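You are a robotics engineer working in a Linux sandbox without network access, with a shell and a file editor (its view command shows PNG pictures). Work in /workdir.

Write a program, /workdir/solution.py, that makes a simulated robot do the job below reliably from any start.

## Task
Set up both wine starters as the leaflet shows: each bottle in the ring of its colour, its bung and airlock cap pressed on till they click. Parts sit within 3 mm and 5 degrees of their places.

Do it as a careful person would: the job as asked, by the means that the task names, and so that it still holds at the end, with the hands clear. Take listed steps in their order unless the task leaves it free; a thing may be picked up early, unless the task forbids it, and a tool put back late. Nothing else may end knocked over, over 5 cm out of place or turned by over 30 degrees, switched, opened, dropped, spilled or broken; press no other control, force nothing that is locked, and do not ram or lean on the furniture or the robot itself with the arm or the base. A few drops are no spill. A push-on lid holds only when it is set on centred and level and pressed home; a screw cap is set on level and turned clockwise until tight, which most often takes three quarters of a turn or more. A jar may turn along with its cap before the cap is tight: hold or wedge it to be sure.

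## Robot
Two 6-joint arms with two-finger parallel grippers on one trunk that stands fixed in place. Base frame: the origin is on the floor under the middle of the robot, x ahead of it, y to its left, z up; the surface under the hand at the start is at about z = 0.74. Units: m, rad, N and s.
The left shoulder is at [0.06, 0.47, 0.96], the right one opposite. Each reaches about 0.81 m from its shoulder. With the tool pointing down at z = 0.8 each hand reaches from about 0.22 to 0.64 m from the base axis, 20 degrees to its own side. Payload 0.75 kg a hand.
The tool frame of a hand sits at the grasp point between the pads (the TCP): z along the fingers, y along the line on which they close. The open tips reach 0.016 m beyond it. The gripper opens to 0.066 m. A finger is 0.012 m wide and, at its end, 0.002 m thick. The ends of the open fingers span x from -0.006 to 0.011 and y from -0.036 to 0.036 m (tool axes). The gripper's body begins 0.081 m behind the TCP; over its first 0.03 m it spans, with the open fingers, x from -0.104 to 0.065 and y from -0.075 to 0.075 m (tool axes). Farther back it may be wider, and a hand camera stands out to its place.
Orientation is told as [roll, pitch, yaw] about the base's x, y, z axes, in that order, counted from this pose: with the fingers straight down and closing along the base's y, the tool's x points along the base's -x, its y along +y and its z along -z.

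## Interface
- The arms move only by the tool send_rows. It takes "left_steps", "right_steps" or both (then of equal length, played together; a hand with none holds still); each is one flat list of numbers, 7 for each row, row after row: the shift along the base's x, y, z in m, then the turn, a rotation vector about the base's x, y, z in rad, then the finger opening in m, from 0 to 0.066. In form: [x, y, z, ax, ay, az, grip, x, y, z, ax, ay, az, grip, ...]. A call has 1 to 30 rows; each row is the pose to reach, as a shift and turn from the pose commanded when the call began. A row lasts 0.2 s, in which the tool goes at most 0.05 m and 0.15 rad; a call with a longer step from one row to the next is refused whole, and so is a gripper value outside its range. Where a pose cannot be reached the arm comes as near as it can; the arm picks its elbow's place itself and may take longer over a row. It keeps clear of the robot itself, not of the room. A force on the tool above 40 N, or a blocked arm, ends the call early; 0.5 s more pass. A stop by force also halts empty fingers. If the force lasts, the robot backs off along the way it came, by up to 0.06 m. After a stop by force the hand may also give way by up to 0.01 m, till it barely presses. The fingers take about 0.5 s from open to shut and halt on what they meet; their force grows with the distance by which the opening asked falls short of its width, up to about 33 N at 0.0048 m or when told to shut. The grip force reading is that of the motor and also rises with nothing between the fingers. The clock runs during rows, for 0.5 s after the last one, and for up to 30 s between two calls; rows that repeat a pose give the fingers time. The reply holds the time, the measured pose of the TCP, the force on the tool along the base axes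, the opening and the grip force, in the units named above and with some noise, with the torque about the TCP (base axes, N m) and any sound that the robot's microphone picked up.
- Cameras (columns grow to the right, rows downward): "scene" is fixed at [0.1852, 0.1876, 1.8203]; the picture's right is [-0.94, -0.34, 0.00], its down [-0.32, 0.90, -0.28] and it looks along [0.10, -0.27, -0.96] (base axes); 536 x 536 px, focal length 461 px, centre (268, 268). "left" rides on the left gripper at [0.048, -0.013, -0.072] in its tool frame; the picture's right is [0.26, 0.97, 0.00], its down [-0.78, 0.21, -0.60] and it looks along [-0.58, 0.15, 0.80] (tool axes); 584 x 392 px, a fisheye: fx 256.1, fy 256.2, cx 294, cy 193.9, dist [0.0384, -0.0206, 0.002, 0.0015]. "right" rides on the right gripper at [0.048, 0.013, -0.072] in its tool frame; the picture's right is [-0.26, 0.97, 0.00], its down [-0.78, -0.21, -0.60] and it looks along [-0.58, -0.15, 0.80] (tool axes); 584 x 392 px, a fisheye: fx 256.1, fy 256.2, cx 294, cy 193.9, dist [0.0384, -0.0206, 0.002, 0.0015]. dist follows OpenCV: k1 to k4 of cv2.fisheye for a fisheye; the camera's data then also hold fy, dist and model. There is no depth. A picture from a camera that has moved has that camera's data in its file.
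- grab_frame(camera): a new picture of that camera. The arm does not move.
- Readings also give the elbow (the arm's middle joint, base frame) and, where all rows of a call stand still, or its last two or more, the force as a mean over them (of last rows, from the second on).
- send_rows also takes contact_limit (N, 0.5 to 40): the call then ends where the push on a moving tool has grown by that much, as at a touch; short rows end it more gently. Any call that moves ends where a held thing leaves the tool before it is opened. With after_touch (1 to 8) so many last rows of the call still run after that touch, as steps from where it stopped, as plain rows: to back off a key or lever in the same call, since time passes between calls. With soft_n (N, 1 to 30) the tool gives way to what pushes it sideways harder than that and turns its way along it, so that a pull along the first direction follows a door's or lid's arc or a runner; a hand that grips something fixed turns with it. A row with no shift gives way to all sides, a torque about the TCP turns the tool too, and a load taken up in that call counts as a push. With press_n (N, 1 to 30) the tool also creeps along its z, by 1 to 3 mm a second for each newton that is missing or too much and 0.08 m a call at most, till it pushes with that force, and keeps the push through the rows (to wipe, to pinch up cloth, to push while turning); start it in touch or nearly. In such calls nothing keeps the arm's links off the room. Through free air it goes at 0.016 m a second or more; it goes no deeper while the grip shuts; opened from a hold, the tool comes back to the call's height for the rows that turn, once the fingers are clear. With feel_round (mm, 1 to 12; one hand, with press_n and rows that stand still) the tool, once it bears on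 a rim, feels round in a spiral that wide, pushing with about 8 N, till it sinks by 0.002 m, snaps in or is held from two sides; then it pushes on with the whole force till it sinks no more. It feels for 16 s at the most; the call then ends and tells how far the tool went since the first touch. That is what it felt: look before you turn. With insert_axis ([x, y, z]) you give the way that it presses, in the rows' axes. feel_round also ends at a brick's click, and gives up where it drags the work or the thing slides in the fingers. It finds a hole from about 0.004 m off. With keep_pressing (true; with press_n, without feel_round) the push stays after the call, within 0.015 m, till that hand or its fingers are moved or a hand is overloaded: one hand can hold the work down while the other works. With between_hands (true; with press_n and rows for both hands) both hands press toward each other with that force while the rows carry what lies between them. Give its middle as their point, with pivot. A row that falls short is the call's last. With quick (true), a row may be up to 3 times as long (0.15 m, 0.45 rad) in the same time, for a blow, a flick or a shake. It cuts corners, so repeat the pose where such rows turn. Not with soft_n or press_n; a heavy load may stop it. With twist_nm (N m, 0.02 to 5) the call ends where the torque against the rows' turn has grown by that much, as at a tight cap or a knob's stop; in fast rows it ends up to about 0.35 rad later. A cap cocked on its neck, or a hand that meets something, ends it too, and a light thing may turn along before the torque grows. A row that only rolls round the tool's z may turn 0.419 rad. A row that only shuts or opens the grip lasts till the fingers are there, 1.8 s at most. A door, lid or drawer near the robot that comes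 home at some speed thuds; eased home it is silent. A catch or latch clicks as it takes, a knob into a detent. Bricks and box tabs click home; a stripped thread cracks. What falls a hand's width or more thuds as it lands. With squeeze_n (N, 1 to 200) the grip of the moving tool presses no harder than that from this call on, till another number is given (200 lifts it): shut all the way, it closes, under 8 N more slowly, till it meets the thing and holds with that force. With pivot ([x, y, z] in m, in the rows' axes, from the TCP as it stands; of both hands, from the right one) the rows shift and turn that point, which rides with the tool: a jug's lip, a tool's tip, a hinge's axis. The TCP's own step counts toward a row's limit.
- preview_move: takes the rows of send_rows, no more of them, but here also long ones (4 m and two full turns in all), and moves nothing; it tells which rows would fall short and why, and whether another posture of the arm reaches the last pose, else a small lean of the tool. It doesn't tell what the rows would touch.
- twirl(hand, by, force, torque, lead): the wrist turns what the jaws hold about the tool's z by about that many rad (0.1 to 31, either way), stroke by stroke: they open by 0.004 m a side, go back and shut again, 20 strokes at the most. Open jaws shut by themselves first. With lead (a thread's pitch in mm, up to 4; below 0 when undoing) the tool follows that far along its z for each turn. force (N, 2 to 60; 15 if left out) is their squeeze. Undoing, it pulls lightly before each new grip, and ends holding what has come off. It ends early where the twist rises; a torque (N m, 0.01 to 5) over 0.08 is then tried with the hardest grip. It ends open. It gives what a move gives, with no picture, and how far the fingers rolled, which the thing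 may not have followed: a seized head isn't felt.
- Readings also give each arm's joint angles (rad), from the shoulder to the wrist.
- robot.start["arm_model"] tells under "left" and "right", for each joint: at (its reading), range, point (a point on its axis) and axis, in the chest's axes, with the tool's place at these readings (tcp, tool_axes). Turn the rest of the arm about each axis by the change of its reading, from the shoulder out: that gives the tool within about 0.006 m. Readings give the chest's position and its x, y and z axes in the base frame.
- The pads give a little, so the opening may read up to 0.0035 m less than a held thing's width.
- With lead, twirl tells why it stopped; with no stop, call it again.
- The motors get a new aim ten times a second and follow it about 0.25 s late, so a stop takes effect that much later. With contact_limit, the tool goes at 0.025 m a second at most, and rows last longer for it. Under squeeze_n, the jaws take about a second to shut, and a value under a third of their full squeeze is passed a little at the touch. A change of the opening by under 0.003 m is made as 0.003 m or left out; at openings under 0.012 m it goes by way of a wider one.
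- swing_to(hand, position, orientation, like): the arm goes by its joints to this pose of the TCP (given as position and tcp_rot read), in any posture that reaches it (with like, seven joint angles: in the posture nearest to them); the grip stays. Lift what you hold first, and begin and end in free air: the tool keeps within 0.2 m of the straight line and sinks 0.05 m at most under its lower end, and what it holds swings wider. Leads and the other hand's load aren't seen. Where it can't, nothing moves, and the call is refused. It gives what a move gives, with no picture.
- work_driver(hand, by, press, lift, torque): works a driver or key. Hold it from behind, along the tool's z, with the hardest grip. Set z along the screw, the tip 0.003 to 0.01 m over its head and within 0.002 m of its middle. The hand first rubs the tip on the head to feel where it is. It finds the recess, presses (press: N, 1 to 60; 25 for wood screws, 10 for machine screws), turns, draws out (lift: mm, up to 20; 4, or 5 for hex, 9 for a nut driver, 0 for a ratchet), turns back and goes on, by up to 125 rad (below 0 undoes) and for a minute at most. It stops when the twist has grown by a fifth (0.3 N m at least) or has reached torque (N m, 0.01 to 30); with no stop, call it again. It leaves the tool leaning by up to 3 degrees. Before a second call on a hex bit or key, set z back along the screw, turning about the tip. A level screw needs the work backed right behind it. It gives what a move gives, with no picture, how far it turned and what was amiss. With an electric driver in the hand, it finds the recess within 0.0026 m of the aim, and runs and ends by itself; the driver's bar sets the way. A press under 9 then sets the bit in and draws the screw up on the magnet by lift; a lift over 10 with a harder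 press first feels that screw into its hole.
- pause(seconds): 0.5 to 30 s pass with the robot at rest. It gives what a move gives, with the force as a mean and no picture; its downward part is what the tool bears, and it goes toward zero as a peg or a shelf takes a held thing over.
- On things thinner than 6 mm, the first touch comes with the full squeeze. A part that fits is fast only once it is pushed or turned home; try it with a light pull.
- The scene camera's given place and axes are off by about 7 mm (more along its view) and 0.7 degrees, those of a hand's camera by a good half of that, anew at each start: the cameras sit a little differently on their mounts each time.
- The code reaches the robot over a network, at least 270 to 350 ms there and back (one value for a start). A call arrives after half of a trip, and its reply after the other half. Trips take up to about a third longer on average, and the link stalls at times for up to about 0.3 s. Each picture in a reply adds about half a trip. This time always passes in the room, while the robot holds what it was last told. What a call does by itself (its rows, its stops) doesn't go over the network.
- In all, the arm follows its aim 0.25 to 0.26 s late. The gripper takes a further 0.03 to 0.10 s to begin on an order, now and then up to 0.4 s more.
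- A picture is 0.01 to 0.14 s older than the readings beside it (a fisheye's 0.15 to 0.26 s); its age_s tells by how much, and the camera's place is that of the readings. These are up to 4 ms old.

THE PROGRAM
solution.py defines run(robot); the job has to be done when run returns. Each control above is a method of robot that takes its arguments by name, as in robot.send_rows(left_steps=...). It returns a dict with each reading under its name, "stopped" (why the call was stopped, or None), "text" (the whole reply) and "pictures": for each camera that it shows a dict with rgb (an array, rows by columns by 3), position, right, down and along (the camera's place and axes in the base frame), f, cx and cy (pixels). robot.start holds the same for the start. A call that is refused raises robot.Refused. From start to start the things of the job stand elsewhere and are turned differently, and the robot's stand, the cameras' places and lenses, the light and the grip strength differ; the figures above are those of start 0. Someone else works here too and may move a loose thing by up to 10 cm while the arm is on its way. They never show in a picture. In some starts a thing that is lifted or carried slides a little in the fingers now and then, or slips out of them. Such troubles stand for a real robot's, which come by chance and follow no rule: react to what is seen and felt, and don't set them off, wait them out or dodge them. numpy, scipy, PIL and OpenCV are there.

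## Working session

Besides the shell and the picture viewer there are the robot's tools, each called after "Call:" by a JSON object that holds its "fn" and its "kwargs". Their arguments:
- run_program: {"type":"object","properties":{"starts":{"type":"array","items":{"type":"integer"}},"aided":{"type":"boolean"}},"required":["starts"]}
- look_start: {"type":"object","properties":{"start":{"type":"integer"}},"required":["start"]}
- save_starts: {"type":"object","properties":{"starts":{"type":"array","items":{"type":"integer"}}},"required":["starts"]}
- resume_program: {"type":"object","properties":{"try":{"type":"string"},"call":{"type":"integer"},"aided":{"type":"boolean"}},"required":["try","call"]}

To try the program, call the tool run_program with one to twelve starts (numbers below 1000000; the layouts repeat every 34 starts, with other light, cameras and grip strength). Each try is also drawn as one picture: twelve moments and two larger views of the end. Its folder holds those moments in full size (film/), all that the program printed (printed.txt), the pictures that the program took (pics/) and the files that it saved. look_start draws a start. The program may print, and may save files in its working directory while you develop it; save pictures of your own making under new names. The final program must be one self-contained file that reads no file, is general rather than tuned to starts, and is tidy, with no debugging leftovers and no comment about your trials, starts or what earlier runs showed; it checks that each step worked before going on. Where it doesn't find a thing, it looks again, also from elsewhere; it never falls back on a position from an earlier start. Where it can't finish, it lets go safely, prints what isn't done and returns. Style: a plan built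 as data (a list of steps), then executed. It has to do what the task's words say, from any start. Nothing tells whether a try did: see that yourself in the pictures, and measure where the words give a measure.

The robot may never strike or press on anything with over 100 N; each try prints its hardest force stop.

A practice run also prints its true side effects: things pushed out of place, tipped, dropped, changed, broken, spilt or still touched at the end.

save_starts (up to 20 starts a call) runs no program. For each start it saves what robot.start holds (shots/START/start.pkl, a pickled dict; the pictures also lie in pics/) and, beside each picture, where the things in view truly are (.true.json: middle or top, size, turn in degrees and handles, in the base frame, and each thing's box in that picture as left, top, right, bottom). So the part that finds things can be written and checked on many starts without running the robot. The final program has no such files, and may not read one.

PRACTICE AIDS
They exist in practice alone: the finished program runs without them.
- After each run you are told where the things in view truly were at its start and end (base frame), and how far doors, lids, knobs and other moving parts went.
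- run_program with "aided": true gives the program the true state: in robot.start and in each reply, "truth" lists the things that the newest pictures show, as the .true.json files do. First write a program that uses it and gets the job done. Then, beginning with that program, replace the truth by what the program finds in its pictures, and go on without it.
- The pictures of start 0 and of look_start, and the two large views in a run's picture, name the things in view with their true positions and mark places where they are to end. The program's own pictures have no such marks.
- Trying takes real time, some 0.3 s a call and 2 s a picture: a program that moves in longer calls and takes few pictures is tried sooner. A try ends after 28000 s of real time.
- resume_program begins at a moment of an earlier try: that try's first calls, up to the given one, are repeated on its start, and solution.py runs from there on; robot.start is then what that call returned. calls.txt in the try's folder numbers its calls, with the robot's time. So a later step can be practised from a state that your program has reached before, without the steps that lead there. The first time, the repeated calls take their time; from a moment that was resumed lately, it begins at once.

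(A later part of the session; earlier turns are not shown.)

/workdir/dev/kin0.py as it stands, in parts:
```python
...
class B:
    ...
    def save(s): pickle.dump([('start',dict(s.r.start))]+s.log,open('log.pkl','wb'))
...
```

```bash
cd /workdir && cat src/00_head.py src/10_shapes.py src/40_survey.py
```

```text
"""Set up two wine starters: bottle, bung, airlock, bell and cap in each ring of the board.

The hand cameras survey the table and calibrate the arms. Each part is then found by fitting its
outline, gripped, aligned over its seat while the other hand watches, put in and checked.
Lengths are in metres and angles in radians; poses are in the base frame unless said otherwise.
"""
import itertools
from collections import Counter
from dataclasses import dataclass, field, replace

import cv2
import numpy as np
from scipy import ndimage
from scipy.optimize import least_squares
from scipy.spatial.distance import cdist
from scipy.spatial.transform import Rotation

MM = 0.001
DEG = np.pi / 180
UP = np.array([0.0, 0.0, 1.0])
TABLE, BOARD_TOP = 0.74, 0.754


class Trouble(Exception):
    """A step went wrong in a way that calls for a new look and another try."""


class Overload(Trouble):
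    """The robot ended a move because of the force that it read."""


class Miss(Trouble):
    """A part was not brought into its seat; watching from another side may help."""


# ---------------------------------------------------------------- geometry

def norm(v):
    return np.linalg.norm(v, axis=-1)


def unit(v):
    v = np.asarray(v, float)
    return v / (norm(v)[..., None] + 1e-12)


def turn(rotvec):
    return Rotation.from_rotvec(rotvec).as_matrix()


def rotvec(matrix):
    return Rotation.from_matrix(matrix).as_rotvec()


def about_z(angle):
    c, s = np.cos(angle), np.sin(angle)
    return np.array([[c, -s, 0], [s, c, 0], [0, 0, 1]])


def about_y(angle):
    c, s = np.cos(angle), np.sin(angle)
    return np.array([[c, 0, s], [0, 1, 0], [-s, 0, c]])


def angle_between(a, b):
    return np.arctan2(norm(np.cross(a, b)), np.dot(a, b))


def turn_onto(a, b):
    """The smallest rotation that takes direction a to direction b."""
    side = np.cross(a, b)
    if norm(side) < 1e-9:
        side = np.cross(a, [0.6, 0.8, 0.1])
    return turn(unit(side) * angle_between(a, b))


def bearing(v):
    return np.arctan2(v[1], v[0])


def level(v):
    """The horizontal part of a vector."""
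    return v * np.array([1.0, 1.0, 0.0])


def grid(*axes):
    """All combinations of the values, one per row."""
    return np.stack(np.meshgrid(*axes, indexing="ij"), -1).reshape(-1, len(axes))


@dataclass(frozen=True, eq=False)
class Pose:
    """A position and a rotation; the @ operator chains poses or carries points."""
    p: np.ndarray
    R: np.ndarray = field(default_factory=lambda: np.eye(3))

    def __matmul__(self, other):
        if isinstance(other, Pose):
            return Pose(self.p + self.R @ other.p, self.R @ other.R)
        return np.asarray(other) @ self.R.T + self.p

    @property
    def axis(self):
        return self.R[:, 2]

    def inverse(self):
        return Pose(-self.R.T @ self.p, self.R.T)

    def shifted(self, shift):
        return Pose(self.p + shift, self.R)

    def turned(self, rotation, pivot):
        return Pose(pivot + rotation @ (self.p - pivot), rotation @ self.R)

    def nudged(self, change):
        """Shifted by the first three numbers and turned by the last three, in its own axes."""
        return self @ Pose(np.asarray(change[:3]), turn(change[3:]))


# ---------------------------------------------------------------- shapes

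@dataclass(frozen=True)
class Drum:
    """A cylinder round a thing's axis, in millimetres. Its form says which edges show: the
    outline of a solid, the near side of a sleeve, both circles of a face, and none of glass."""
    bottom: float
    top: float
    radius: float
    colour: str = ""
    form: str = "solid"
    bore: float = 0.0


def bottle_shape(wine, band):
    return (Drum(5.5, 94.5, 30.5, wine), Drum(128.8, 146.6, 18.9, band, "sleeve"),
            Drum(156.5, 156.5, 19.9, "white", "face", 14.7), Drum(0, 105, 34, form="glass"),
            Drum(105, 120, 28, form="glass"), Drum(120, 156, 20.5, form="glass"))


SHAPES = {
    "purple ring": (Drum(0, 18, 43.4, "purple", bore=36),),
    "yellow ring": (Drum(0, 18, 43.4, "yellow", bore=36),),
    "plum bottle": bottle_shape("plum", "purple"),
    "apple bottle": bottle_shape("apple", "yellow"),
    "bung": (Drum(0.8, 3.4, 11.5, "red"), Drum(3.4, 16.2, 13.5, "red"), Drum(16.2, 29, 18.8, "red"),
             Drum(29, 29, 5.1, "dark", "face")),
    "airlock": (Drum(1.4, 24.2, 3.75, "pale"), Drum(24.2, 78, 17.2, "pale", bore=14.6),
                Drum(49.3, 50.7, 17.5, "dark", "sleeve"), Drum(28.3, 62, 4.9, "dark", "sleeve"),
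                Drum(77.4, 77.4, 17.5, "white", "face", 14.5)),
    "bell": (Drum(0.8, 29.1, 11, "pale"),),
    "cap": (Drum(0, 12, 21.5, "red"),),
}


@dataclass(eq=False)
class Thing:
    """A round thing; its pose is that of the middle of its foot, with z along its axis."""
    name: str
    pose: Pose

    @property
    def drums(self):
        return SHAPES[self.name]

    @property
    def height(self):
        return max(drum.top for drum in self.drums) * MM

    @property
    def radius(self):
        return max(drum.radius for drum in self.drums) * MM

    @property
    def middle(self):
        return self.pose @ [0, 0, self.height / 2]

    @property
    def lies(self):
        return abs(self.pose.axis[2]) < 0.85

    def end_for_end(self):
        return self.pose @ Pose(self.height * UP, about_y(np.pi))

    @property
    def surface(self):
        """Points on its surface, in its own frame."""
        return MM * np.array([(drum.radius * np.cos(angle), drum.radius * np.sin(angle), height)
                              for drum in self.drums if drum.form in ("solid", "glass")
                              for height in np.linspace(drum.bottom, drum.top, int((drum.top - drum.bottom) / 30) + 2)
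                              for angle in np.arange(0, 360, 40) * DEG])

    def distance(self, points):
        """How far points are from its surface."""
        local = self.pose.inverse() @ points / MM
        radius, height = norm(local[..., :2]), local[..., 2]
        gaps = [(radius - drum.radius, np.maximum(drum.bottom - height, height - drum.top))
                for drum in self.drums]
        return MM * np.min([np.where((a > 0) & (b > 0), np.hypot(a, b), np.maximum(a, b))
                            for a, b in gaps], axis=0)

    def pierced(self, points, eye, behind=False):
        """Whether it stands between points and the eye or, if that is asked too, behind them."""
        start = self.pose.inverse() @ points / MM
        way = self.pose.inverse() @ eye / MM - start + 1e-9
        closest = -(start * way)[:, :2].sum(1) / (way * way)[:, :2].sum(1)
        hit = np.zeros(len(points), bool)
        for drum in self.drums:
            if drum.form != "face" and not (drum.form == "glass" and behind):
                ends = (np.array([[drum.bottom], [drum.top]]) - start[:, 2]) / way[:, 2]
                first, last = np.maximum(ends.min(0), -9 if behind else 0), np.minimum(ends.max(0), 1)
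                at = np.array([np.clip(closest, first, last), first, last])
                radii = norm(start[:, :2] + at[..., None] * way[:, :2])
                hit |= (first < last) & (radii[0] < drum.radius) & (radii[1:].max(0) > drum.bore)
        return hit

    def lines(self, view):
        """Its edges in a view as (colour, points, directions along them, directions outward)."""
        eye = self.pose.inverse() @ view.pose.p / MM
        spacing = max(norm(view.pose.p - self.middle) / MM * 3 / view.focal[0], 1.0)
        for drum in self.drums:
            for points, along, outward in drum_edges(drum, eye, spacing):
                points, keep = self.pose @ (points * MM), slice(None)
                along, outward = along @ self.pose.R.T, outward @ self.pose.R.T
                if drum.form == "solid":
                    keep = ~self.pierced(points + 0.04 * MM * outward, view.pose.p, behind=True)
                yield drum.colour, points[keep], along[keep], outward[keep]


def drum_edges(drum, eye, spacing):
    """The circles and flanks of a drum that may show from the eye, in the drum's own frame."""
    if drum.form == "glass" or (drum.form == "face" and eye[2] < drum.top + 0.15 * norm(eye[:2])):
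        return
    ends = [(drum.top, 1)] + [(drum.bottom, -1)] * (drum.form != "face")
    for (height, end), (radius, side) in itertools.product(ends, [(drum.radius, 1), (drum.bore, -1)]):
        if radius:
            angles = np.linspace(0, 2 * np.pi, int(max(2 * np.pi * radius / spacing, 12)), False)
            out = np.column_stack([np.cos(angles), np.sin(angles), 0 * angles])
            if drum.form == "sleeve":
                out = out[out @ eye > radius + 0.15 * norm(eye[:2])]
            outward = side * out * (drum.form != "sleeve") + end * UP * (drum.form != "face")
            yield radius * out + height * UP, np.cross(UP, out), outward
    heights = np.arange(drum.bottom + spacing / 2, drum.top - spacing / 4, spacing)
    if len(heights) > 1 and norm(eye[:2]) > 1.05 * drum.radius:
        for side in (-1, 1):
            out = about_z(bearing(eye) + side * np.arccos(drum.radius / norm(eye[:2])))[:, 0]
            ones = np.ones((len(heights), 1))
            yield drum.radius * out + heights[:, None] * UP, ones * UP, ones * out


@dataclass(eq=False)
class Block:
    """A convex obstacle, given by the planes of its faces (outward normal, distance)."""
    pose: Pose
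    faces: np.ndarray

    def distance(self, points):
        return ((self.pose.inverse() @ points) @ self.faces[:, :3].T - self.faces[:, 3]).max(-1)

    def pierced(self, points, eye):
        start = (self.pose.inverse() @ points) @ self.faces[:, :3].T - self.faces[:, 3]
        rate = (self.pose.inverse() @ eye) @ self.faces[:, :3].T - self.faces[:, 3] - start + 1e-12
        crossing = -start / rate
        return np.where(rate < 0, crossing, 0).max(1).clip(0) < np.where(rate > 0, crossing, 1).min(1).clip(None, 1)


def box_faces(length, width, height):
    return np.column_stack([np.vstack([np.eye(3), -np.eye(3)]),
                            [length / 2, width / 2, height, length / 2, width / 2, 0]])


def finger_blocks(tool, gap):
    """The two fingers of a hand as wedges, a little larger than they are."""
    return [Block(tool, np.array([[0, 0, 1, 17.5 * MM], [0, 0, -1, 0.11], [0, -side, 0, -gap / 2 + 0.7 * MM],
                                  [0, side, 0.45, gap / 2 + 11 * MM], [1, 0, 0.27, 13.5 * MM],
                                  [-1, 0, 0.38, 9 * MM]]))
            for side in (-1, 1)]


@dataclass(eq=False)
class Fingers:
    """The edges of a hand's fingers that its own camera sees against the background."""
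    pose: Pose
    # From, to and outward in the tool frame, with y counted from the pad; millimetres.
    EDGES = (((9.0, 3.5, 13.2), (14.14, 14.17, -12), (2, 1, 1), 12),
             ((5.55, 0.03, 16), (0.4, 0.01, 16), (0, -1, 1), 6),
             ((-2.19, 0.24, 13.54), (-15.96, 4.03, -25), (-2, -1, 0), 14))

    def lines(self, view):
        for (start, end, outward, count), side in itertools.product(self.EDGES, (-1, 1)):
            mirror = np.array([1, side, 1])
            points = (np.linspace(start, end, count) * MM + [0, view.gap / 2, 0]) * mirror
            along, outward = (np.tile(self.pose.R @ (v * mirror), (count, 1))
                              for v in (unit(np.subtract(end, start)), unit(outward)))
            yield "dark", self.pose @ points, along, outward


# ---------------------------------------------------------------- calibration

def balance_colours(arm, views):
    """Set the camera's gains so that the table has its usual colour."""
    spots = grid(np.arange(0.24, 0.62, 0.01), np.arange(-0.45, 0.45, 0.01), [TABLE])
    colours = np.vstack([sample(view.rgb, view.project(spots)[None])[0][view.sees(spots)] for view in views])
    tint = colours[:, 2] / (colours[:, 0] + 0.01)
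    arm.balance = TABLE_COLOUR / np.median(colours[tint > np.median(tint)], axis=0)


def calibrate_mount(arm, views):
    """Find how the camera sits on the hand from where it sees the fingers."""
    fingers = Fingers(Pose(np.zeros(3)))
    for view in views:
        view.pose, view.fingers = arm.mount, []
    motions = freedom([4 * MM, 4 * MM, 5.5 * MM], [0.3 * DEG] * 3, arm.mount.p, arm.mount.R)
    move([fingers], search([fingers], motions[:, :3], views))
    fit([([fingers], motions)], views)
    share = support(fingers, views)
    arm.mount = fingers.pose.inverse() @ arm.mount
    for view in views:
        view.place()
    if share < 0.6:
        raise Trouble(f"the {arm.side} camera does not show its fingers")


def calibrate_arms(arms, views, sightings):
    """Fit the arms' errors and the things' places on the table to sightings, which are triples
    of a view, a thing and the direction to its middle in the camera's axes."""
    things = list(dict.fromkeys(thing for _, thing, _ in sightings))
    view_of, thing_of = np.array([(views.index(view), things.index(thing)) for view, thing, _ in sightings]).T
    directions = np.array([sighting[2] for sighting in sightings])
    middles = np.array([thing.middle for thing in things])

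    def unpack(values):
        errors = ERRORS_USUAL + ERRORS_SPREAD * values[:18].reshape(2, 9)
        return dict(zip(arms, errors)), np.pad(values[18:].reshape(-1, 2), [(0, 0), (0, 1)]) * 0.03

    def misses(values, outlier):
        errors, shifts = unpack(values)
        cameras = [view.arm.pose(view.q, errors[view.arm]) @ view.arm.mount for view in views]
        places, axes = np.array([c.p for c in cameras])[view_of], np.array([c.R for c in cameras])[view_of]
        miss = unit((middles + shifts)[thing_of] - places) - np.einsum("nij,nj->ni", axes, directions)
        miss /= (1 + (norm(miss)[:, None] / outlier) ** 2) ** 0.4
        return np.r_[miss.ravel() / (0.25 * DEG), values]

    values = np.r_[np.ravel([(arm.errors - ERRORS_USUAL) / ERRORS_SPREAD for arm in arms]), np.zeros(2 * len(things))]
    for outlier in (3 * DEG, 0.6 * DEG):
        values = least_squares(misses, values, args=(outlier,), ftol=1e-4).x
    errors, shifts = unpack(values)
    for arm in arms:
        arm.errors = errors[arm]
    for thing, shift in zip(things, shifts):
        thing.pose = thing.pose.shifted(shift)
    for view in views:
        view.place()
    return things


def sighting(view, thing, middle):
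    return view, thing, unit(view.pose.inverse() @ middle)


# ---------------------------------------------------------------- finding things

CELL = 3 * MM
MAP_X, MAP_Y = np.arange(0.14, 0.9, CELL), np.arange(-0.62, 0.66, CELL)
# Red less green and green less blue, as shares of the brightness, and the brightness; their spreads.
# The brightness of pale parts is counted against their surroundings, so that shade does not hide them.
LOOKS = {
    "table": ((-0.16, -0.16, 0.36), (0.08, 0.08, 0.17)),
    "purple": ((0.28, -0.42, 0.3), (0.15, 0.22, 0.3)),
    "yellow": ((0.24, 0.75, 0.47), (0.15, 0.25, 0.35)),
    "plum bottle": ((0.15, -0.06, 0.3), (0.11, 0.12, 0.25)),
    "apple bottle": ((0.23, 0.44, 0.45), (0.12, 0.17, 0.3)),
    "bung": ((0.73, 0.18, 0.35), (0.2, 0.12, 0.3)),
    "cap": ((1.17, 0.06, 0.3), (0.28, 0.14, 0.3)),
    "airlock": ((-0.13, -0.07, 1.8), (0.09, 0.09, 0.5)),
    "bell": ((-0.03, -0.02, 1.8), (0.09, 0.1, 0.5)),
    "paper": ((0, 0.01, 0.78), (0.08, 0.1, 0.35)),
    "block": ((0.16, 0.2, 0.5), (0.07, 0.08, 0.2)),
}
BANDS = {"plum bottle": "purple", "apple bottle": "yellow"}
SHOWS_AT = {"bung": [0.02], "cap": [0.009], "bell": [0.016], "airlock": [0.05, 0.018]}  # heights over the table
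# How a part lies on its side: its tilt in degrees and the height of its middle in millimetres.
LYING = {"plum bottle": (92, 31), "apple bottle": (92, 31), "bung": (68, 17), "airlock": (90, 18),
         "bell": (90, 11), "cap": (90, 21.5)}
LEAST_SUPPORT = {"plum bottle": 0.35, "apple bottle": 0.35, "airlock": 0.39, "bell": 0.56}
CERTAIN = 1.4  # a thing that shows so well needs no further search
LEAFLET_WIDTH, LEAFLET_DEPTH, LEAFLET_HEIGHT = 0.42, 0.193, 0.265
WALL_GAP = 0.03  # between the table and a wall


def likeness(rgb, look):
    """How much colours resemble a look, from 0 to 1."""
    red, green, blue = np.moveaxis(rgb, -1, 0)
    light = (red + green + blue) / 3
    features = [(red - green) / (light + 0.04), (green - blue) / (light + 0.04), light]
    if look in ("airlock", "bell"):
        around = cv2.medianBlur(np.uint8(light.clip(0.1, 1) * 255), 35) / 255
        features[2] = np.minimum(light / around, LOOKS[look][0][2])
    distance = sum(((value - usual) / spread) ** 2 for value, usual, spread in zip(features, *LOOKS[look]))
    return 1 / (1 + distance ** 3)


class TableMap:
    """Level layers above the table that tell in what share of the views a place has some look."""

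    def __init__(self, views, xs=MAP_X, ys=MAP_Y):
        self.views, self.layers = views, {}
        self.spots = grid(xs, ys, [TABLE]).reshape(len(xs), len(ys), 3)
        pixels = grid(np.arange(0, 392, 4), np.arange(0, 584, 4))[:, ::-1]
        self.clear = [view.sees(view.pose.p + 0.3 * view.rays(pixels)).reshape(98, 146).astype(np.float32)
                      for view in views]

    def singly(self, look, height):
        """For each view, the layer's likeness to a look, and where the view shows the layer."""
        if height not in self.layers:
            pixels = [view.project(self.spots + height * UP) for view in self.views]
            self.layers = {height: [(view.colours(at), (sample(clear, at / 4) > 0.9) & view.covers(at))
                                    for view, clear, at in zip(self.views, self.clear, pixels)]}
        return [(likeness(colours, look) * shown, shown) for colours, shown in self.layers[height]]

    def layer(self, look, height):
        total, count = np.sum(self.singly(look, height), axis=0)
        return total / (count + 0.7)


def averaged(layer, inside, reach):
    """The mean of a layer over a region round each place; inside tells which offsets it holds."""
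    offsets = np.arange(-round(reach / CELL), round(reach / CELL) + 1) * CELL
    kernel = inside(*np.meshgrid(offsets, offsets, indexing="ij")).astype(np.float32)
    return cv2.filter2D(layer, -1, kernel / kernel.sum(), borderType=cv2.BORDER_CONSTANT)


def over_disc(layer, outer, inner=0.0):
    return averaged(layer, lambda x, y: (np.hypot(x, y) <= outer) & (np.hypot(x, y) >= inner), outer)


def over_strip(layer, heading, ahead, aside):
    """The mean over offsets that lie in one range ahead and in another to either side."""
    def inside(x, y):
        forward, across = x * np.cos(heading) + y * np.sin(heading), np.abs(y * np.cos(heading) - x * np.sin(heading))
        return (forward >= ahead[0]) & (forward <= ahead[1]) & (across >= aside[0]) & (across <= aside[1])
    return averaged(layer, inside, np.hypot(np.abs(ahead).max(), aside[1]))


def summits(score, least, count=1):
    """The best places of a map, on the table."""
    rows, columns = np.nonzero((score == ndimage.maximum_filter(score, 9)) & (score > least))
    order = np.argsort(-score[rows, columns])[:count]
    return [np.array([MAP_X[row], MAP_Y[column], TABLE]) for row, column in zip(rows[order], columns[order])]


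def ring_score(layer):
    return over_disc(layer, 0.044, 0.036) - over_disc(layer, 0.027) - over_disc(layer, 0.062, 0.053)


def best_turned(score, headings, least):
    """The pose on the table where a score, which is a map for each heading, is highest."""
    heading = max(headings, key=lambda heading: score(heading).max())
    return [Pose(place, about_z(heading)) for place in summits(score(heading), least)]


def find_furniture(table):
    """The leaflet, by the foot of its face, and the drilled block."""
    bare, paper, wood = table.layer("table", 0), table.layer("paper", 0), table.layer("block", 0.026)
    half, slope = LEAFLET_WIDTH / 2, unit([LEAFLET_HEIGHT, 0, LEAFLET_DEPTH / 2])
    tent = np.array([[-slope[0], 0, slope[2], 0], [*slope, LEAFLET_DEPTH * slope[0]],
                     [0, 1, 0, half], [0, -1, 0, half], [0, 0, 1, LEAFLET_HEIGHT]])

    def leaflet_score(heading):
        face = over_strip(paper, heading, (0.003, 0.02), (0, half))
        before = over_strip(bare, heading, (-0.02, -0.003), (0, half))
        beside = over_strip(paper, heading, (0, 0.02), (half + 0.005, half + 0.04))
        return face * before * (1 - beside) ** 2

    def block_score(heading):
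        return over_strip(wood, heading, (-0.028, 0.028), (0, 0.06))

    leaflets = best_turned(leaflet_score, np.arange(-76, 77, 2) * DEG, 0.2)
    blocks = best_turned(block_score, np.arange(0, 180, 6) * DEG, 0.3)
    return [Block(pose, tent) for pose in leaflets] + [Block(pose, box_faces(0.056, 0.12, 0.028)) for pose in blocks]


def find_walls(views):
    """Those sides of the least rectangle round the table's top beyond which it is pale."""
    room = TableMap(views, np.arange(0, 1.3, 0.01), np.arange(-0.9, 0.9, 0.01))
    top, pale = room.spots[ndimage.binary_opening(room.layer("table", 0) > 0.4, iterations=3)], room.layer("paper", 0)
    if len(top) == 0:
        raise Trouble("the table is not to be seen")
    heading = min(np.arange(90) * DEG, key=lambda heading: np.ptp(top @ about_z(heading), axis=0)[:2].prod())
    for axes in map(about_z, heading + np.arange(4) * 90 * DEG):
        (_, first, _), (edge, last, _) = (top @ axes).min(0), (top @ axes).max(0)
        out, along, _ = np.moveaxis(room.spots @ axes, -1, 0)
        beyond = (np.abs(out - edge - 0.09) < 0.05) & (along > first) & (along < last)
        if edge > 0 and pale[beyond].sum() > 0.35 * beyond.sum():
            yield Block(Pose(TABLE * UP, axes), np.array([[-1, 0, 0, -edge - WALL_GAP], [0, 0, -1, 0]]))


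def candidates(name, table):
    """Where a thing of that name may be, the likeliest first: each a list of poses over one place."""
    if name.endswith("ring"):
        places = summits(ring_score(table.layer(name.split()[0], 0.027)), 0.15, 2)
        return [[Pose(place)] for place in places]
    if name in BANDS:
        score = over_disc(table.layer(name, 0.06), 0.024) * over_disc(table.layer(BANDS[name], 0.138), 0.02)
        wine, band = table.layer(name, 0.04), table.layer(BANDS[name], 0.04)

        def lying_score(heading):
            return over_strip(wine, heading, (-0.068, 0.012), (0, 0.022)) * over_strip(band, heading, (0.052, 0.068), (0, 0.016))

        return ([[Pose(place)] for place in summits(score, 0.02, 3)]
                + [[lying_pose(name, pose.p, bearing(pose.R[:, 0]))]
                   for pose in best_turned(lying_score, np.arange(0, 360, 10) * DEG, 0.02)])
    radius, places = Thing(name, None).radius, []
    on_bare = 0.3 + over_disc(table.layer("table", 0), 0.04, 0.025)
    for layer in (table.layer(name, height) for height in SHOWS_AT[name]):
        score = over_disc(layer, 0.8 * radius) - over_disc(layer, 2.2 * radius, 1.6 * radius)
        places += summits(score * on_bare, 0.1, 6)
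    return [resting_poses(name, place) for place in places]


def lying_pose(name, place, heading):
    tilt, height = LYING[name]
    axes = about_z(heading) @ about_y(tilt * DEG)
    return Pose(place + height * MM * UP - Thing(name, None).height / 2 * axes[:, 2], axes)


def resting_poses(name, place, step=30 * DEG):
    """A part with its middle over a place: upright, on its head, then lying in all directions."""
    upright = Thing(name, Pose(place))
    return [upright.pose, upright.end_for_end(), *(lying_pose(name, place, heading) for heading in np.arange(0, 6.2, step))]


def on_table(thing, spread):
    """The freedom of a thing that rests on the table."""
    if not thing.lies:
        return freedom([spread, spread, 1 * MM], [0.7 * DEG, 0.7 * DEG, 0], thing.pose.p)
    return freedom([spread, spread, spread / 2], [0, 6 * DEG, 12 * DEG], thing.middle, about_z(bearing(thing.pose.axis)))


def nearest_views(place, views, hiding=(), count=5):
    views = [view for view in views if view.sees(place[None] + 0.02 * UP, hiding)[0]]
    return sorted(views, key=lambda view: norm(view.pose.p - place))[:count]


def showing(thing, views, others):
    """How well a thing shows where it is taken to be; from 1 on it counts as seen."""
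    return support(thing, views, others) / LEAST_SUPPORT.get(thing.name, 0.5)


def locate(thing, motions, views, others):
    """Fit a thing to the views and tell how well it shows in them."""
    move([thing], search([thing], motions, views, others))
    fit([([thing], motions)], views, others)
    return showing(thing, views, others)


def identify(name, poses, freedom_of, views, others):
    """How well a thing of that name shows near one of some poses, and the thing as it fits best."""
    best = -1, None
    for pose in poses:
        thing = Thing(name, pose)
        shown = locate(thing, freedom_of(thing), views, others)
        if shown > best[0] + 0.1:
            best = shown, thing
        if shown > CERTAIN:
            break
    return best


def calibrate(arms, views):
    """Calibrate both arms and cameras: roughly by the rings, then by the red parts as well."""
    for arm in arms:
        own = [view for view in views if view.arm is arm]
        balance_colours(arm, own)
        calibrate_mount(arm, own)
    table, sightings = TableMap(views), []
    for colour in BANDS.values():
        found = [(view, place) for view, (layer, _) in zip(views, table.singly(colour, 0.027))
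                 for place in summits(ring_score(layer), 0.42)]
        if len(found) < 3:
            raise Trouble(f"the {colour} ring is not to be seen")
        middle = np.median([place for _, place in found], axis=0)
        ring = Thing(colour + " ring", Pose(middle + (BOARD_TOP - TABLE) * UP))
        sightings += [sighting(view, ring, place + 0.025 * UP) for view, place in found]
    marks = calibrate_arms(arms, views, sightings)
    table, sightings = TableMap(views), []
    marks += [Thing(name, poses[0]) for name in ("bung", "cap") for poses in candidates(name, table)[:2]]
    for view, mark in itertools.product(views, marks):
        copy = replace(mark)
        if view.sees(mark.middle[None])[0] and locate(copy, freedom([4 * MM, 4 * MM, 0]), [view], ()) > CERTAIN:
            sightings.append(sighting(view, mark, copy.middle))
    if len(sightings) < 16:
        raise Trouble("too little is to be seen to calibrate the arms")
    calibrate_arms(arms, views, sightings)
```

```bash
cd /workdir && cat runs/044_start105/pics/417_left.json | head -40; python3 - <<'E'
from PIL import Image
import glob
fs=[f'runs/044_start105/pics/{n}_left.png' for n in (417,420,423,426)]
im=Image.new('RGB',(584*2,392*2))
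for i,f in enumerate(fs): im.paste(Image.open(f),(584*(i%2),392*(i//2)))
im.save('dev/v105.png')
E
cat src/20_arm.py
```

```text
{"position": [0.1898, 0.2978, 1.1358], "right": [-0.5102, 0.8595, 0.0318], "down": [0.7375, 0.4183, 0.5303], "along": [0.4424, 0.2941, -0.8472], "f": 256.1, "cx": 294.0, "cy": 193.9, "fy": 256.2, "dist": [0.0384, -0.0206, 0.002, 0.0015], "model": "fisheye", "age_s": 0.183}# ---------------------------------------------------------------- arms

FINGERS_DOWN = np.diag([-1.0, 1.0, -1.0])
UPPER_ARM, ELBOW_BEND, FOREARM, HAND = np.hypot(0.3, 0.06), np.arctan2(0.06, 0.3), 0.3, 0.1997
JOINT_SIGNS = {"left": np.array([-1, 1, 1, -1, 1, -1]), "right": np.ones(6)}
# The joints are kept clear of their ends and of the stretched elbow and wrist.
JOINTS_LOW = np.array([-2.6, -1.6, 0.56, -2.8, 0.3, -2.85])
JOINTS_HIGH = np.array([2.6, 1.15, 2.85, 2.8, 2.12, 2.85])
FRICTION = np.array([4.3, 3.7, 5.2, 2.0, 1.6, 2.0]) * 1e-3  # the lag of a joint behind its aim
LOAD_FRICTION = np.array([0, 1.5, 0.5, 0, 0, 0]) * 1e-3  # further lag per N m
SOFTNESS = np.array([4.3, 4.3, 3.6, 13.0, 13.0, 40.0]) * 1e-3  # rad per N m
LINK_WEIGHTS = (5.0, 4.5, 2.0, 0.7)  # N at the elbow, the wrist, the pads and the hand's back
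# What the readings miss: the offsets of the six joints, then the flex of three links in rad per N m.
ERRORS_USUAL = np.array([0, 0, 0, 0, 0, 0, 1.2e-3, 2e-3, 3e-3])
ERRORS_SPREAD = np.array([1.7 * DEG] * 6 + [1e-3, 1.5e-3, 3e-3])
OPEN = 0.066
LIGHT_GRIP, FULL_GRIP = 8, 200
PAD = np.array([3, 0, 10]) * MM  # the point between the pads where parts are held


def tool_axes(yaw, pitch):
    """Fingers down, swung forward by the pitch and then turned by the yaw."""
    return about_z(yaw) @ about_y(-pitch) @ FINGERS_DOWN


class Arm:
    """One arm with its hand camera. Joint angles are as the motors read them, poses are true."""

    def __init__(self, robot, side):
        self.robot, self.side = robot, side
        start = robot.start
        self.shoulder = np.round(start["chest position"], 3) + start["arm_model"][side]["point"][1]
        self.errors = ERRORS_USUAL
        self.bias = np.zeros(6)
        self.opening, self.payload = OPEN, 0.0
        self.held = None  # the part in the hand, with its pose in the tool frame
        self.balance = np.ones(3, np.float32)  # the gains that take out the camera's colour cast
        self.read(start)
        self.aim = self.q + self.droop(self.q)
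        self.mount = self.chain(self.q)[0].inverse() @ camera_pose(start["pictures"][side])

    def chain(self, q):
        """The tool pose, the joint axes and a point on each axis, for exact joint angles."""
        waist = about_z(q[0])
        elbow = self.shoulder + UPPER_ARM * waist @ about_y(q[1] + ELBOW_BEND)[:, 2]
        forearm = waist @ about_y(q[1] + q[2])
        wrist = elbow + FOREARM * forearm[:, 2]
        rolled = forearm @ about_z(q[3])
        hand = rolled @ about_y(q[4]) @ about_z(q[5])
        axes = np.array([UP, waist[:, 1], waist[:, 1], forearm[:, 2], rolled[:, 1], hand[:, 2]])
        points = np.array([self.shoulder, self.shoulder, elbow, wrist, wrist, wrist])
        return Pose(wrist + HAND * hand[:, 2], hand), axes, points

    def jacobian(self, q, point=None):
        tool, axes, points = self.chain(q)
        return np.hstack([np.cross(axes, (tool.p if point is None else point) - points), axes]).T

    def gravity(self, q, payload=0.0):
        """The torque of the arm's and a payload's weight on each joint."""
        tool, axes, points = self.chain(q)
        places = np.array([points[2], points[3], tool @ PAD, tool @ [-0.1, 0, -0.1]])
        weights = np.tile(np.add(LINK_WEIGHTS, [0, 0, payload, 0]), (6, 1))
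        weights[2:, 0] = 0
        arms = weights @ places - weights.sum(1)[:, None] * points
        return arms[:, 0] * axes[:, 1] - arms[:, 1] * axes[:, 0]

    def droop(self, q):
        """What has to be added to a joint's aim for it to stand at q."""
        return self.bias - SOFTNESS * self.gravity(q, self.payload)

    def lag(self, q):
        return FRICTION + LOAD_FRICTION * np.abs(self.gravity(q, self.payload))

    def deviation(self, q, errors=None):
        """By how much the true joint angles differ from their readings."""
        errors = self.errors if errors is None else errors
        return errors[:6] + self.gravity(q) * [0, errors[6], errors[7], errors[8], errors[8], 0]

    def pose(self, q=None, errors=None):
        q = self.q if q is None else q
        return self.chain(q + self.deviation(q, errors))[0]

    def solve(self, pose, margin=0.0):
        """The joint readings for a tool pose, or None where the arm cannot take it well."""
        wrist = pose.p - HAND * pose.axis - self.shoulder
        cosine = (wrist @ wrist - UPPER_ARM ** 2 - FOREARM ** 2) / (2 * UPPER_ARM * FOREARM)
        if abs(cosine) > 1:
            return None
        bend, waist = np.arccos(cosine), bearing(wrist)
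        lean = np.arctan2(np.hypot(wrist[0], wrist[1]), wrist[2]) - ELBOW_BEND
        lean -= np.arctan2(FOREARM * np.sin(bend), UPPER_ARM + FOREARM * cosine)
        rest = (about_z(waist) @ about_y(lean + bend + ELBOW_BEND)).T @ pose.R
        q = np.array([waist, lean, bend + ELBOW_BEND, bearing(rest[:, 2]),
                      np.arccos(np.clip(rest[2, 2], -1, 1)), np.arctan2(rest[2, 1], -rest[2, 0])])
        q -= self.deviation(q)
        return q if np.all((q > JOINTS_LOW + margin) & (q < JOINTS_HIGH - margin)) else None

    @property
    def carried(self):
        """The held part where it is now."""
        return Thing(self.held.name, self.pose() @ self.held.pose)

    def heading(self, point):
        return bearing(point - self.shoulder)

    def read(self, reply):
        """Take in a reply. The coarse joint readings are refined by the finer pose reading."""
        q = np.delete(reply[self.side + "_joint angles"], 2) * JOINT_SIGNS[self.side]
        tool = self.chain(q)[0]
        axes = Rotation.from_euler("xyz", reply[self.side + "_tcp_rot"]).as_matrix() @ FINGERS_DOWN
        miss = np.r_[reply[self.side + "_position"] - tool.p, rotvec(axes @ tool.R.T)]
        self.q = q + self.joint_step(q, miss, [0.1 * MM] * 3 + [1.5e-3] * 3, 0.55e-3)
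        self.gap = reply[self.side + "_finger_gap"]
        self.force = np.array(reply[self.side + "_force"])

    def joint_step(self, q, miss, miss_spread, joint_spread, point=None):
        """The joint motion that best makes up for a miss in position and rotation."""
        jacobian = self.jacobian(q, point)
        weighted = jacobian.T / np.square(miss_spread)
        stiffness = np.eye(6) / np.square(joint_spread)
        return np.linalg.solve(weighted @ jacobian + stiffness, weighted @ miss)

    def rows(self, aims):
        start = self.chain(self.aim)[0]
        poses = [self.chain(aim)[0] for aim in aims]
        return [float(value) for pose in poses
                for value in (*(pose.p - start.p), *rotvec(pose.R @ start.R.T), self.opening)]

    def send(self, aims, **options):
        """Play joint aims, one per row."""
        for first in range(0, len(aims), 30):
            batch = aims[first:first + 30]
            reply = self.robot.send_rows(**{self.side + "_steps": self.rows(batch)}, **options)
            self.robot.take_in(reply)
            self.aim = batch[-1]
            if reply["stopped"] or any("out of reach" in key for key in reply):
                self.aim = self.q
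                self.swing(self.q)
                kind = Overload if "force" in str(reply["stopped"]) else Trouble
                raise kind(f"the {self.side} arm was {reply['stopped'] or 'out of reach'}")

    def follow(self, path, speed=1.0):
        """Run through closely spaced joint positions. Friction alone can set off the force stop
        of a stretched arm, so after one such stop the rest is tried more slowly."""
        try:
            self.sweep(path, speed)
        except Overload:
            self.sweep(path[norm(np.array(path) - self.q).argmin():], speed / 2)

    def sweep(self, path, speed):
        """Play a path smoothly, with the aims ahead of friction and droop."""
        path = np.array([self.q, *path])
        poses = [self.chain(q)[0] for q in path]
        lengths = [max(norm(b.p - a.p) / 0.03, norm(rotvec(b.R @ a.R.T)) / 0.09, step / 0.12, 1e-6)
                   for a, b, step in zip(poses, poses[1:], np.abs(np.diff(path, axis=0)).max(1))]
        marks = np.r_[0, np.cumsum(lengths)] / speed
        count = int(marks[-1] + 3)
        pace = np.minimum(np.minimum(np.arange(count), np.arange(count)[::-1]) + 0.6, 2.6)
        stops = np.cumsum(pace) / pace.sum() * marks[-1]
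        aims, way, last = [], np.zeros(6), self.q
        for q in np.array([np.interp(stops, marks, joint) for joint in path.T]).T:
            moving = np.abs(q - last) > 1e-3
            way, last = np.where(moving, np.sign(q - last), way), np.where(moving, q, last)
            aims.append(q + self.droop(q) + way * self.lag(q))
        self.send(aims + aims[-1:])
        self.bias = self.bias + 0.3 * np.clip(path[-1] - self.q, -0.015, 0.015) * np.abs(way)

    def line(self, start, goal):
        """Joint positions along a straight move of the tool, or None if it cannot be made."""
        twist = rotvec(goal.R @ start.R.T)
        count = int(max(norm(goal.p - start.p) / 0.015, norm(twist) / 0.08) + 1)
        path = [self.solve(Pose(start.p + share * (goal.p - start.p), turn(share * twist) @ start.R))
                for share in np.arange(1, count + 1) / count]
        if any(q is None for q in path) or (count > 1 and np.abs(np.diff(path, axis=0)).max() > 0.6):
            return None
        return path

    def glide(self, goal, speed=0.4):
        path = self.line(self.pose(), goal)
        if path is None:
            raise Trouble(f"the {self.side} arm cannot make a move")
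        self.follow(path, speed)

    def miss(self, goal, point):
        """The shift of a point of the tool, and the turn, that are left to reach a pose."""
        pose = self.pose()
        return np.r_[goal @ point - pose @ point, rotvec(goal.R @ pose.R.T)]

    def step(self, goal, point, rows=1):
        """Make one small move toward a pose, over so many rows, and learn from how it came out."""
        spread = [0.15 * MM, 0.15 * MM, 0.4 * MM] + [5e-3] * 3
        change = self.joint_step(self.q, self.miss(goal, point), spread, 4e-3, self.pose() @ point)
        before, wanted = self.q, self.q + change
        lead = np.sign(change) * (np.abs(change) > 0.6e-3) * self.lag(wanted)
        self.ramp(wanted + self.droop(wanted) + lead, rows)
        stuck = (self.q - before) * change < 0.3 * change ** 2
        self.bias = self.bias + 0.35 * (wanted - self.q) + 0.15 * stuck * lead

    def settle(self, goal, point, tolerance, tries=8):
        """Edge a point of the tool to its goal; in height, thrice the tolerance will do."""
        for _ in range(tries):
            miss = self.miss(goal, point)
            if norm(miss[:3] * [1, 1, 1 / 3]) < tolerance and norm(miss[3:]) < 1.6 * DEG:
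                break
            self.step(goal, point)

    def ramp(self, aim, rows=1):
        count = int(np.abs(aim - self.aim).max() / 0.03) + rows
        self.send([*np.linspace(self.aim, aim, count + 1)[1:], aim])

    def bear(self, payload):
        """Stay in place with another load; a negative one is a push downward."""
        self.payload = payload
        self.ramp(self.q + self.droop(self.q))

    def grip(self, opening, squeeze=FULL_GRIP):
        self.opening = opening
        self.send([self.aim] * 3, squeeze_n=squeeze)

    def swing(self, q):
        """Go by the joints to an absolute position, which also renews the commanded pose."""
        aim = q + self.droop(q)
        pose = self.chain(aim)[0]
        self.robot.take_in(self.robot.swing_to(
            hand=self.side, position=pose.p.tolist(),
            orientation=Rotation.from_matrix(pose.R @ FINGERS_DOWN).as_euler("xyz").tolist(),
            like=np.insert(aim * JOINT_SIGNS[self.side], 2, 0).tolist()))
        self.aim = aim


class Robot:
    """The robot's controls together with its two arms, which are kept up to date."""

    def __init__(self, controls):
        self.controls, self.clicks = controls, 0
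        self.arms = [Arm(self, side) for side in ("left", "right")]

    def __getattr__(self, name):
        return getattr(self.controls, name)

    def take_in(self, reply):
        self.clicks += any(sound in str(reply.get("heard")) for sound in ("click", "snap"))
        for arm in self.arms:
            arm.read(reply)

    def other(self, arm):
        return self.arms[arm is self.arms[0]]

    def look(self, *arms):
        """Let the arms come to rest, then take a picture with each."""
        self.take_in(self.pause(seconds=0.5))
        return [View(self.grab_frame(camera=arm.side)["pictures"][arm.side], arm) for arm in arms]
```

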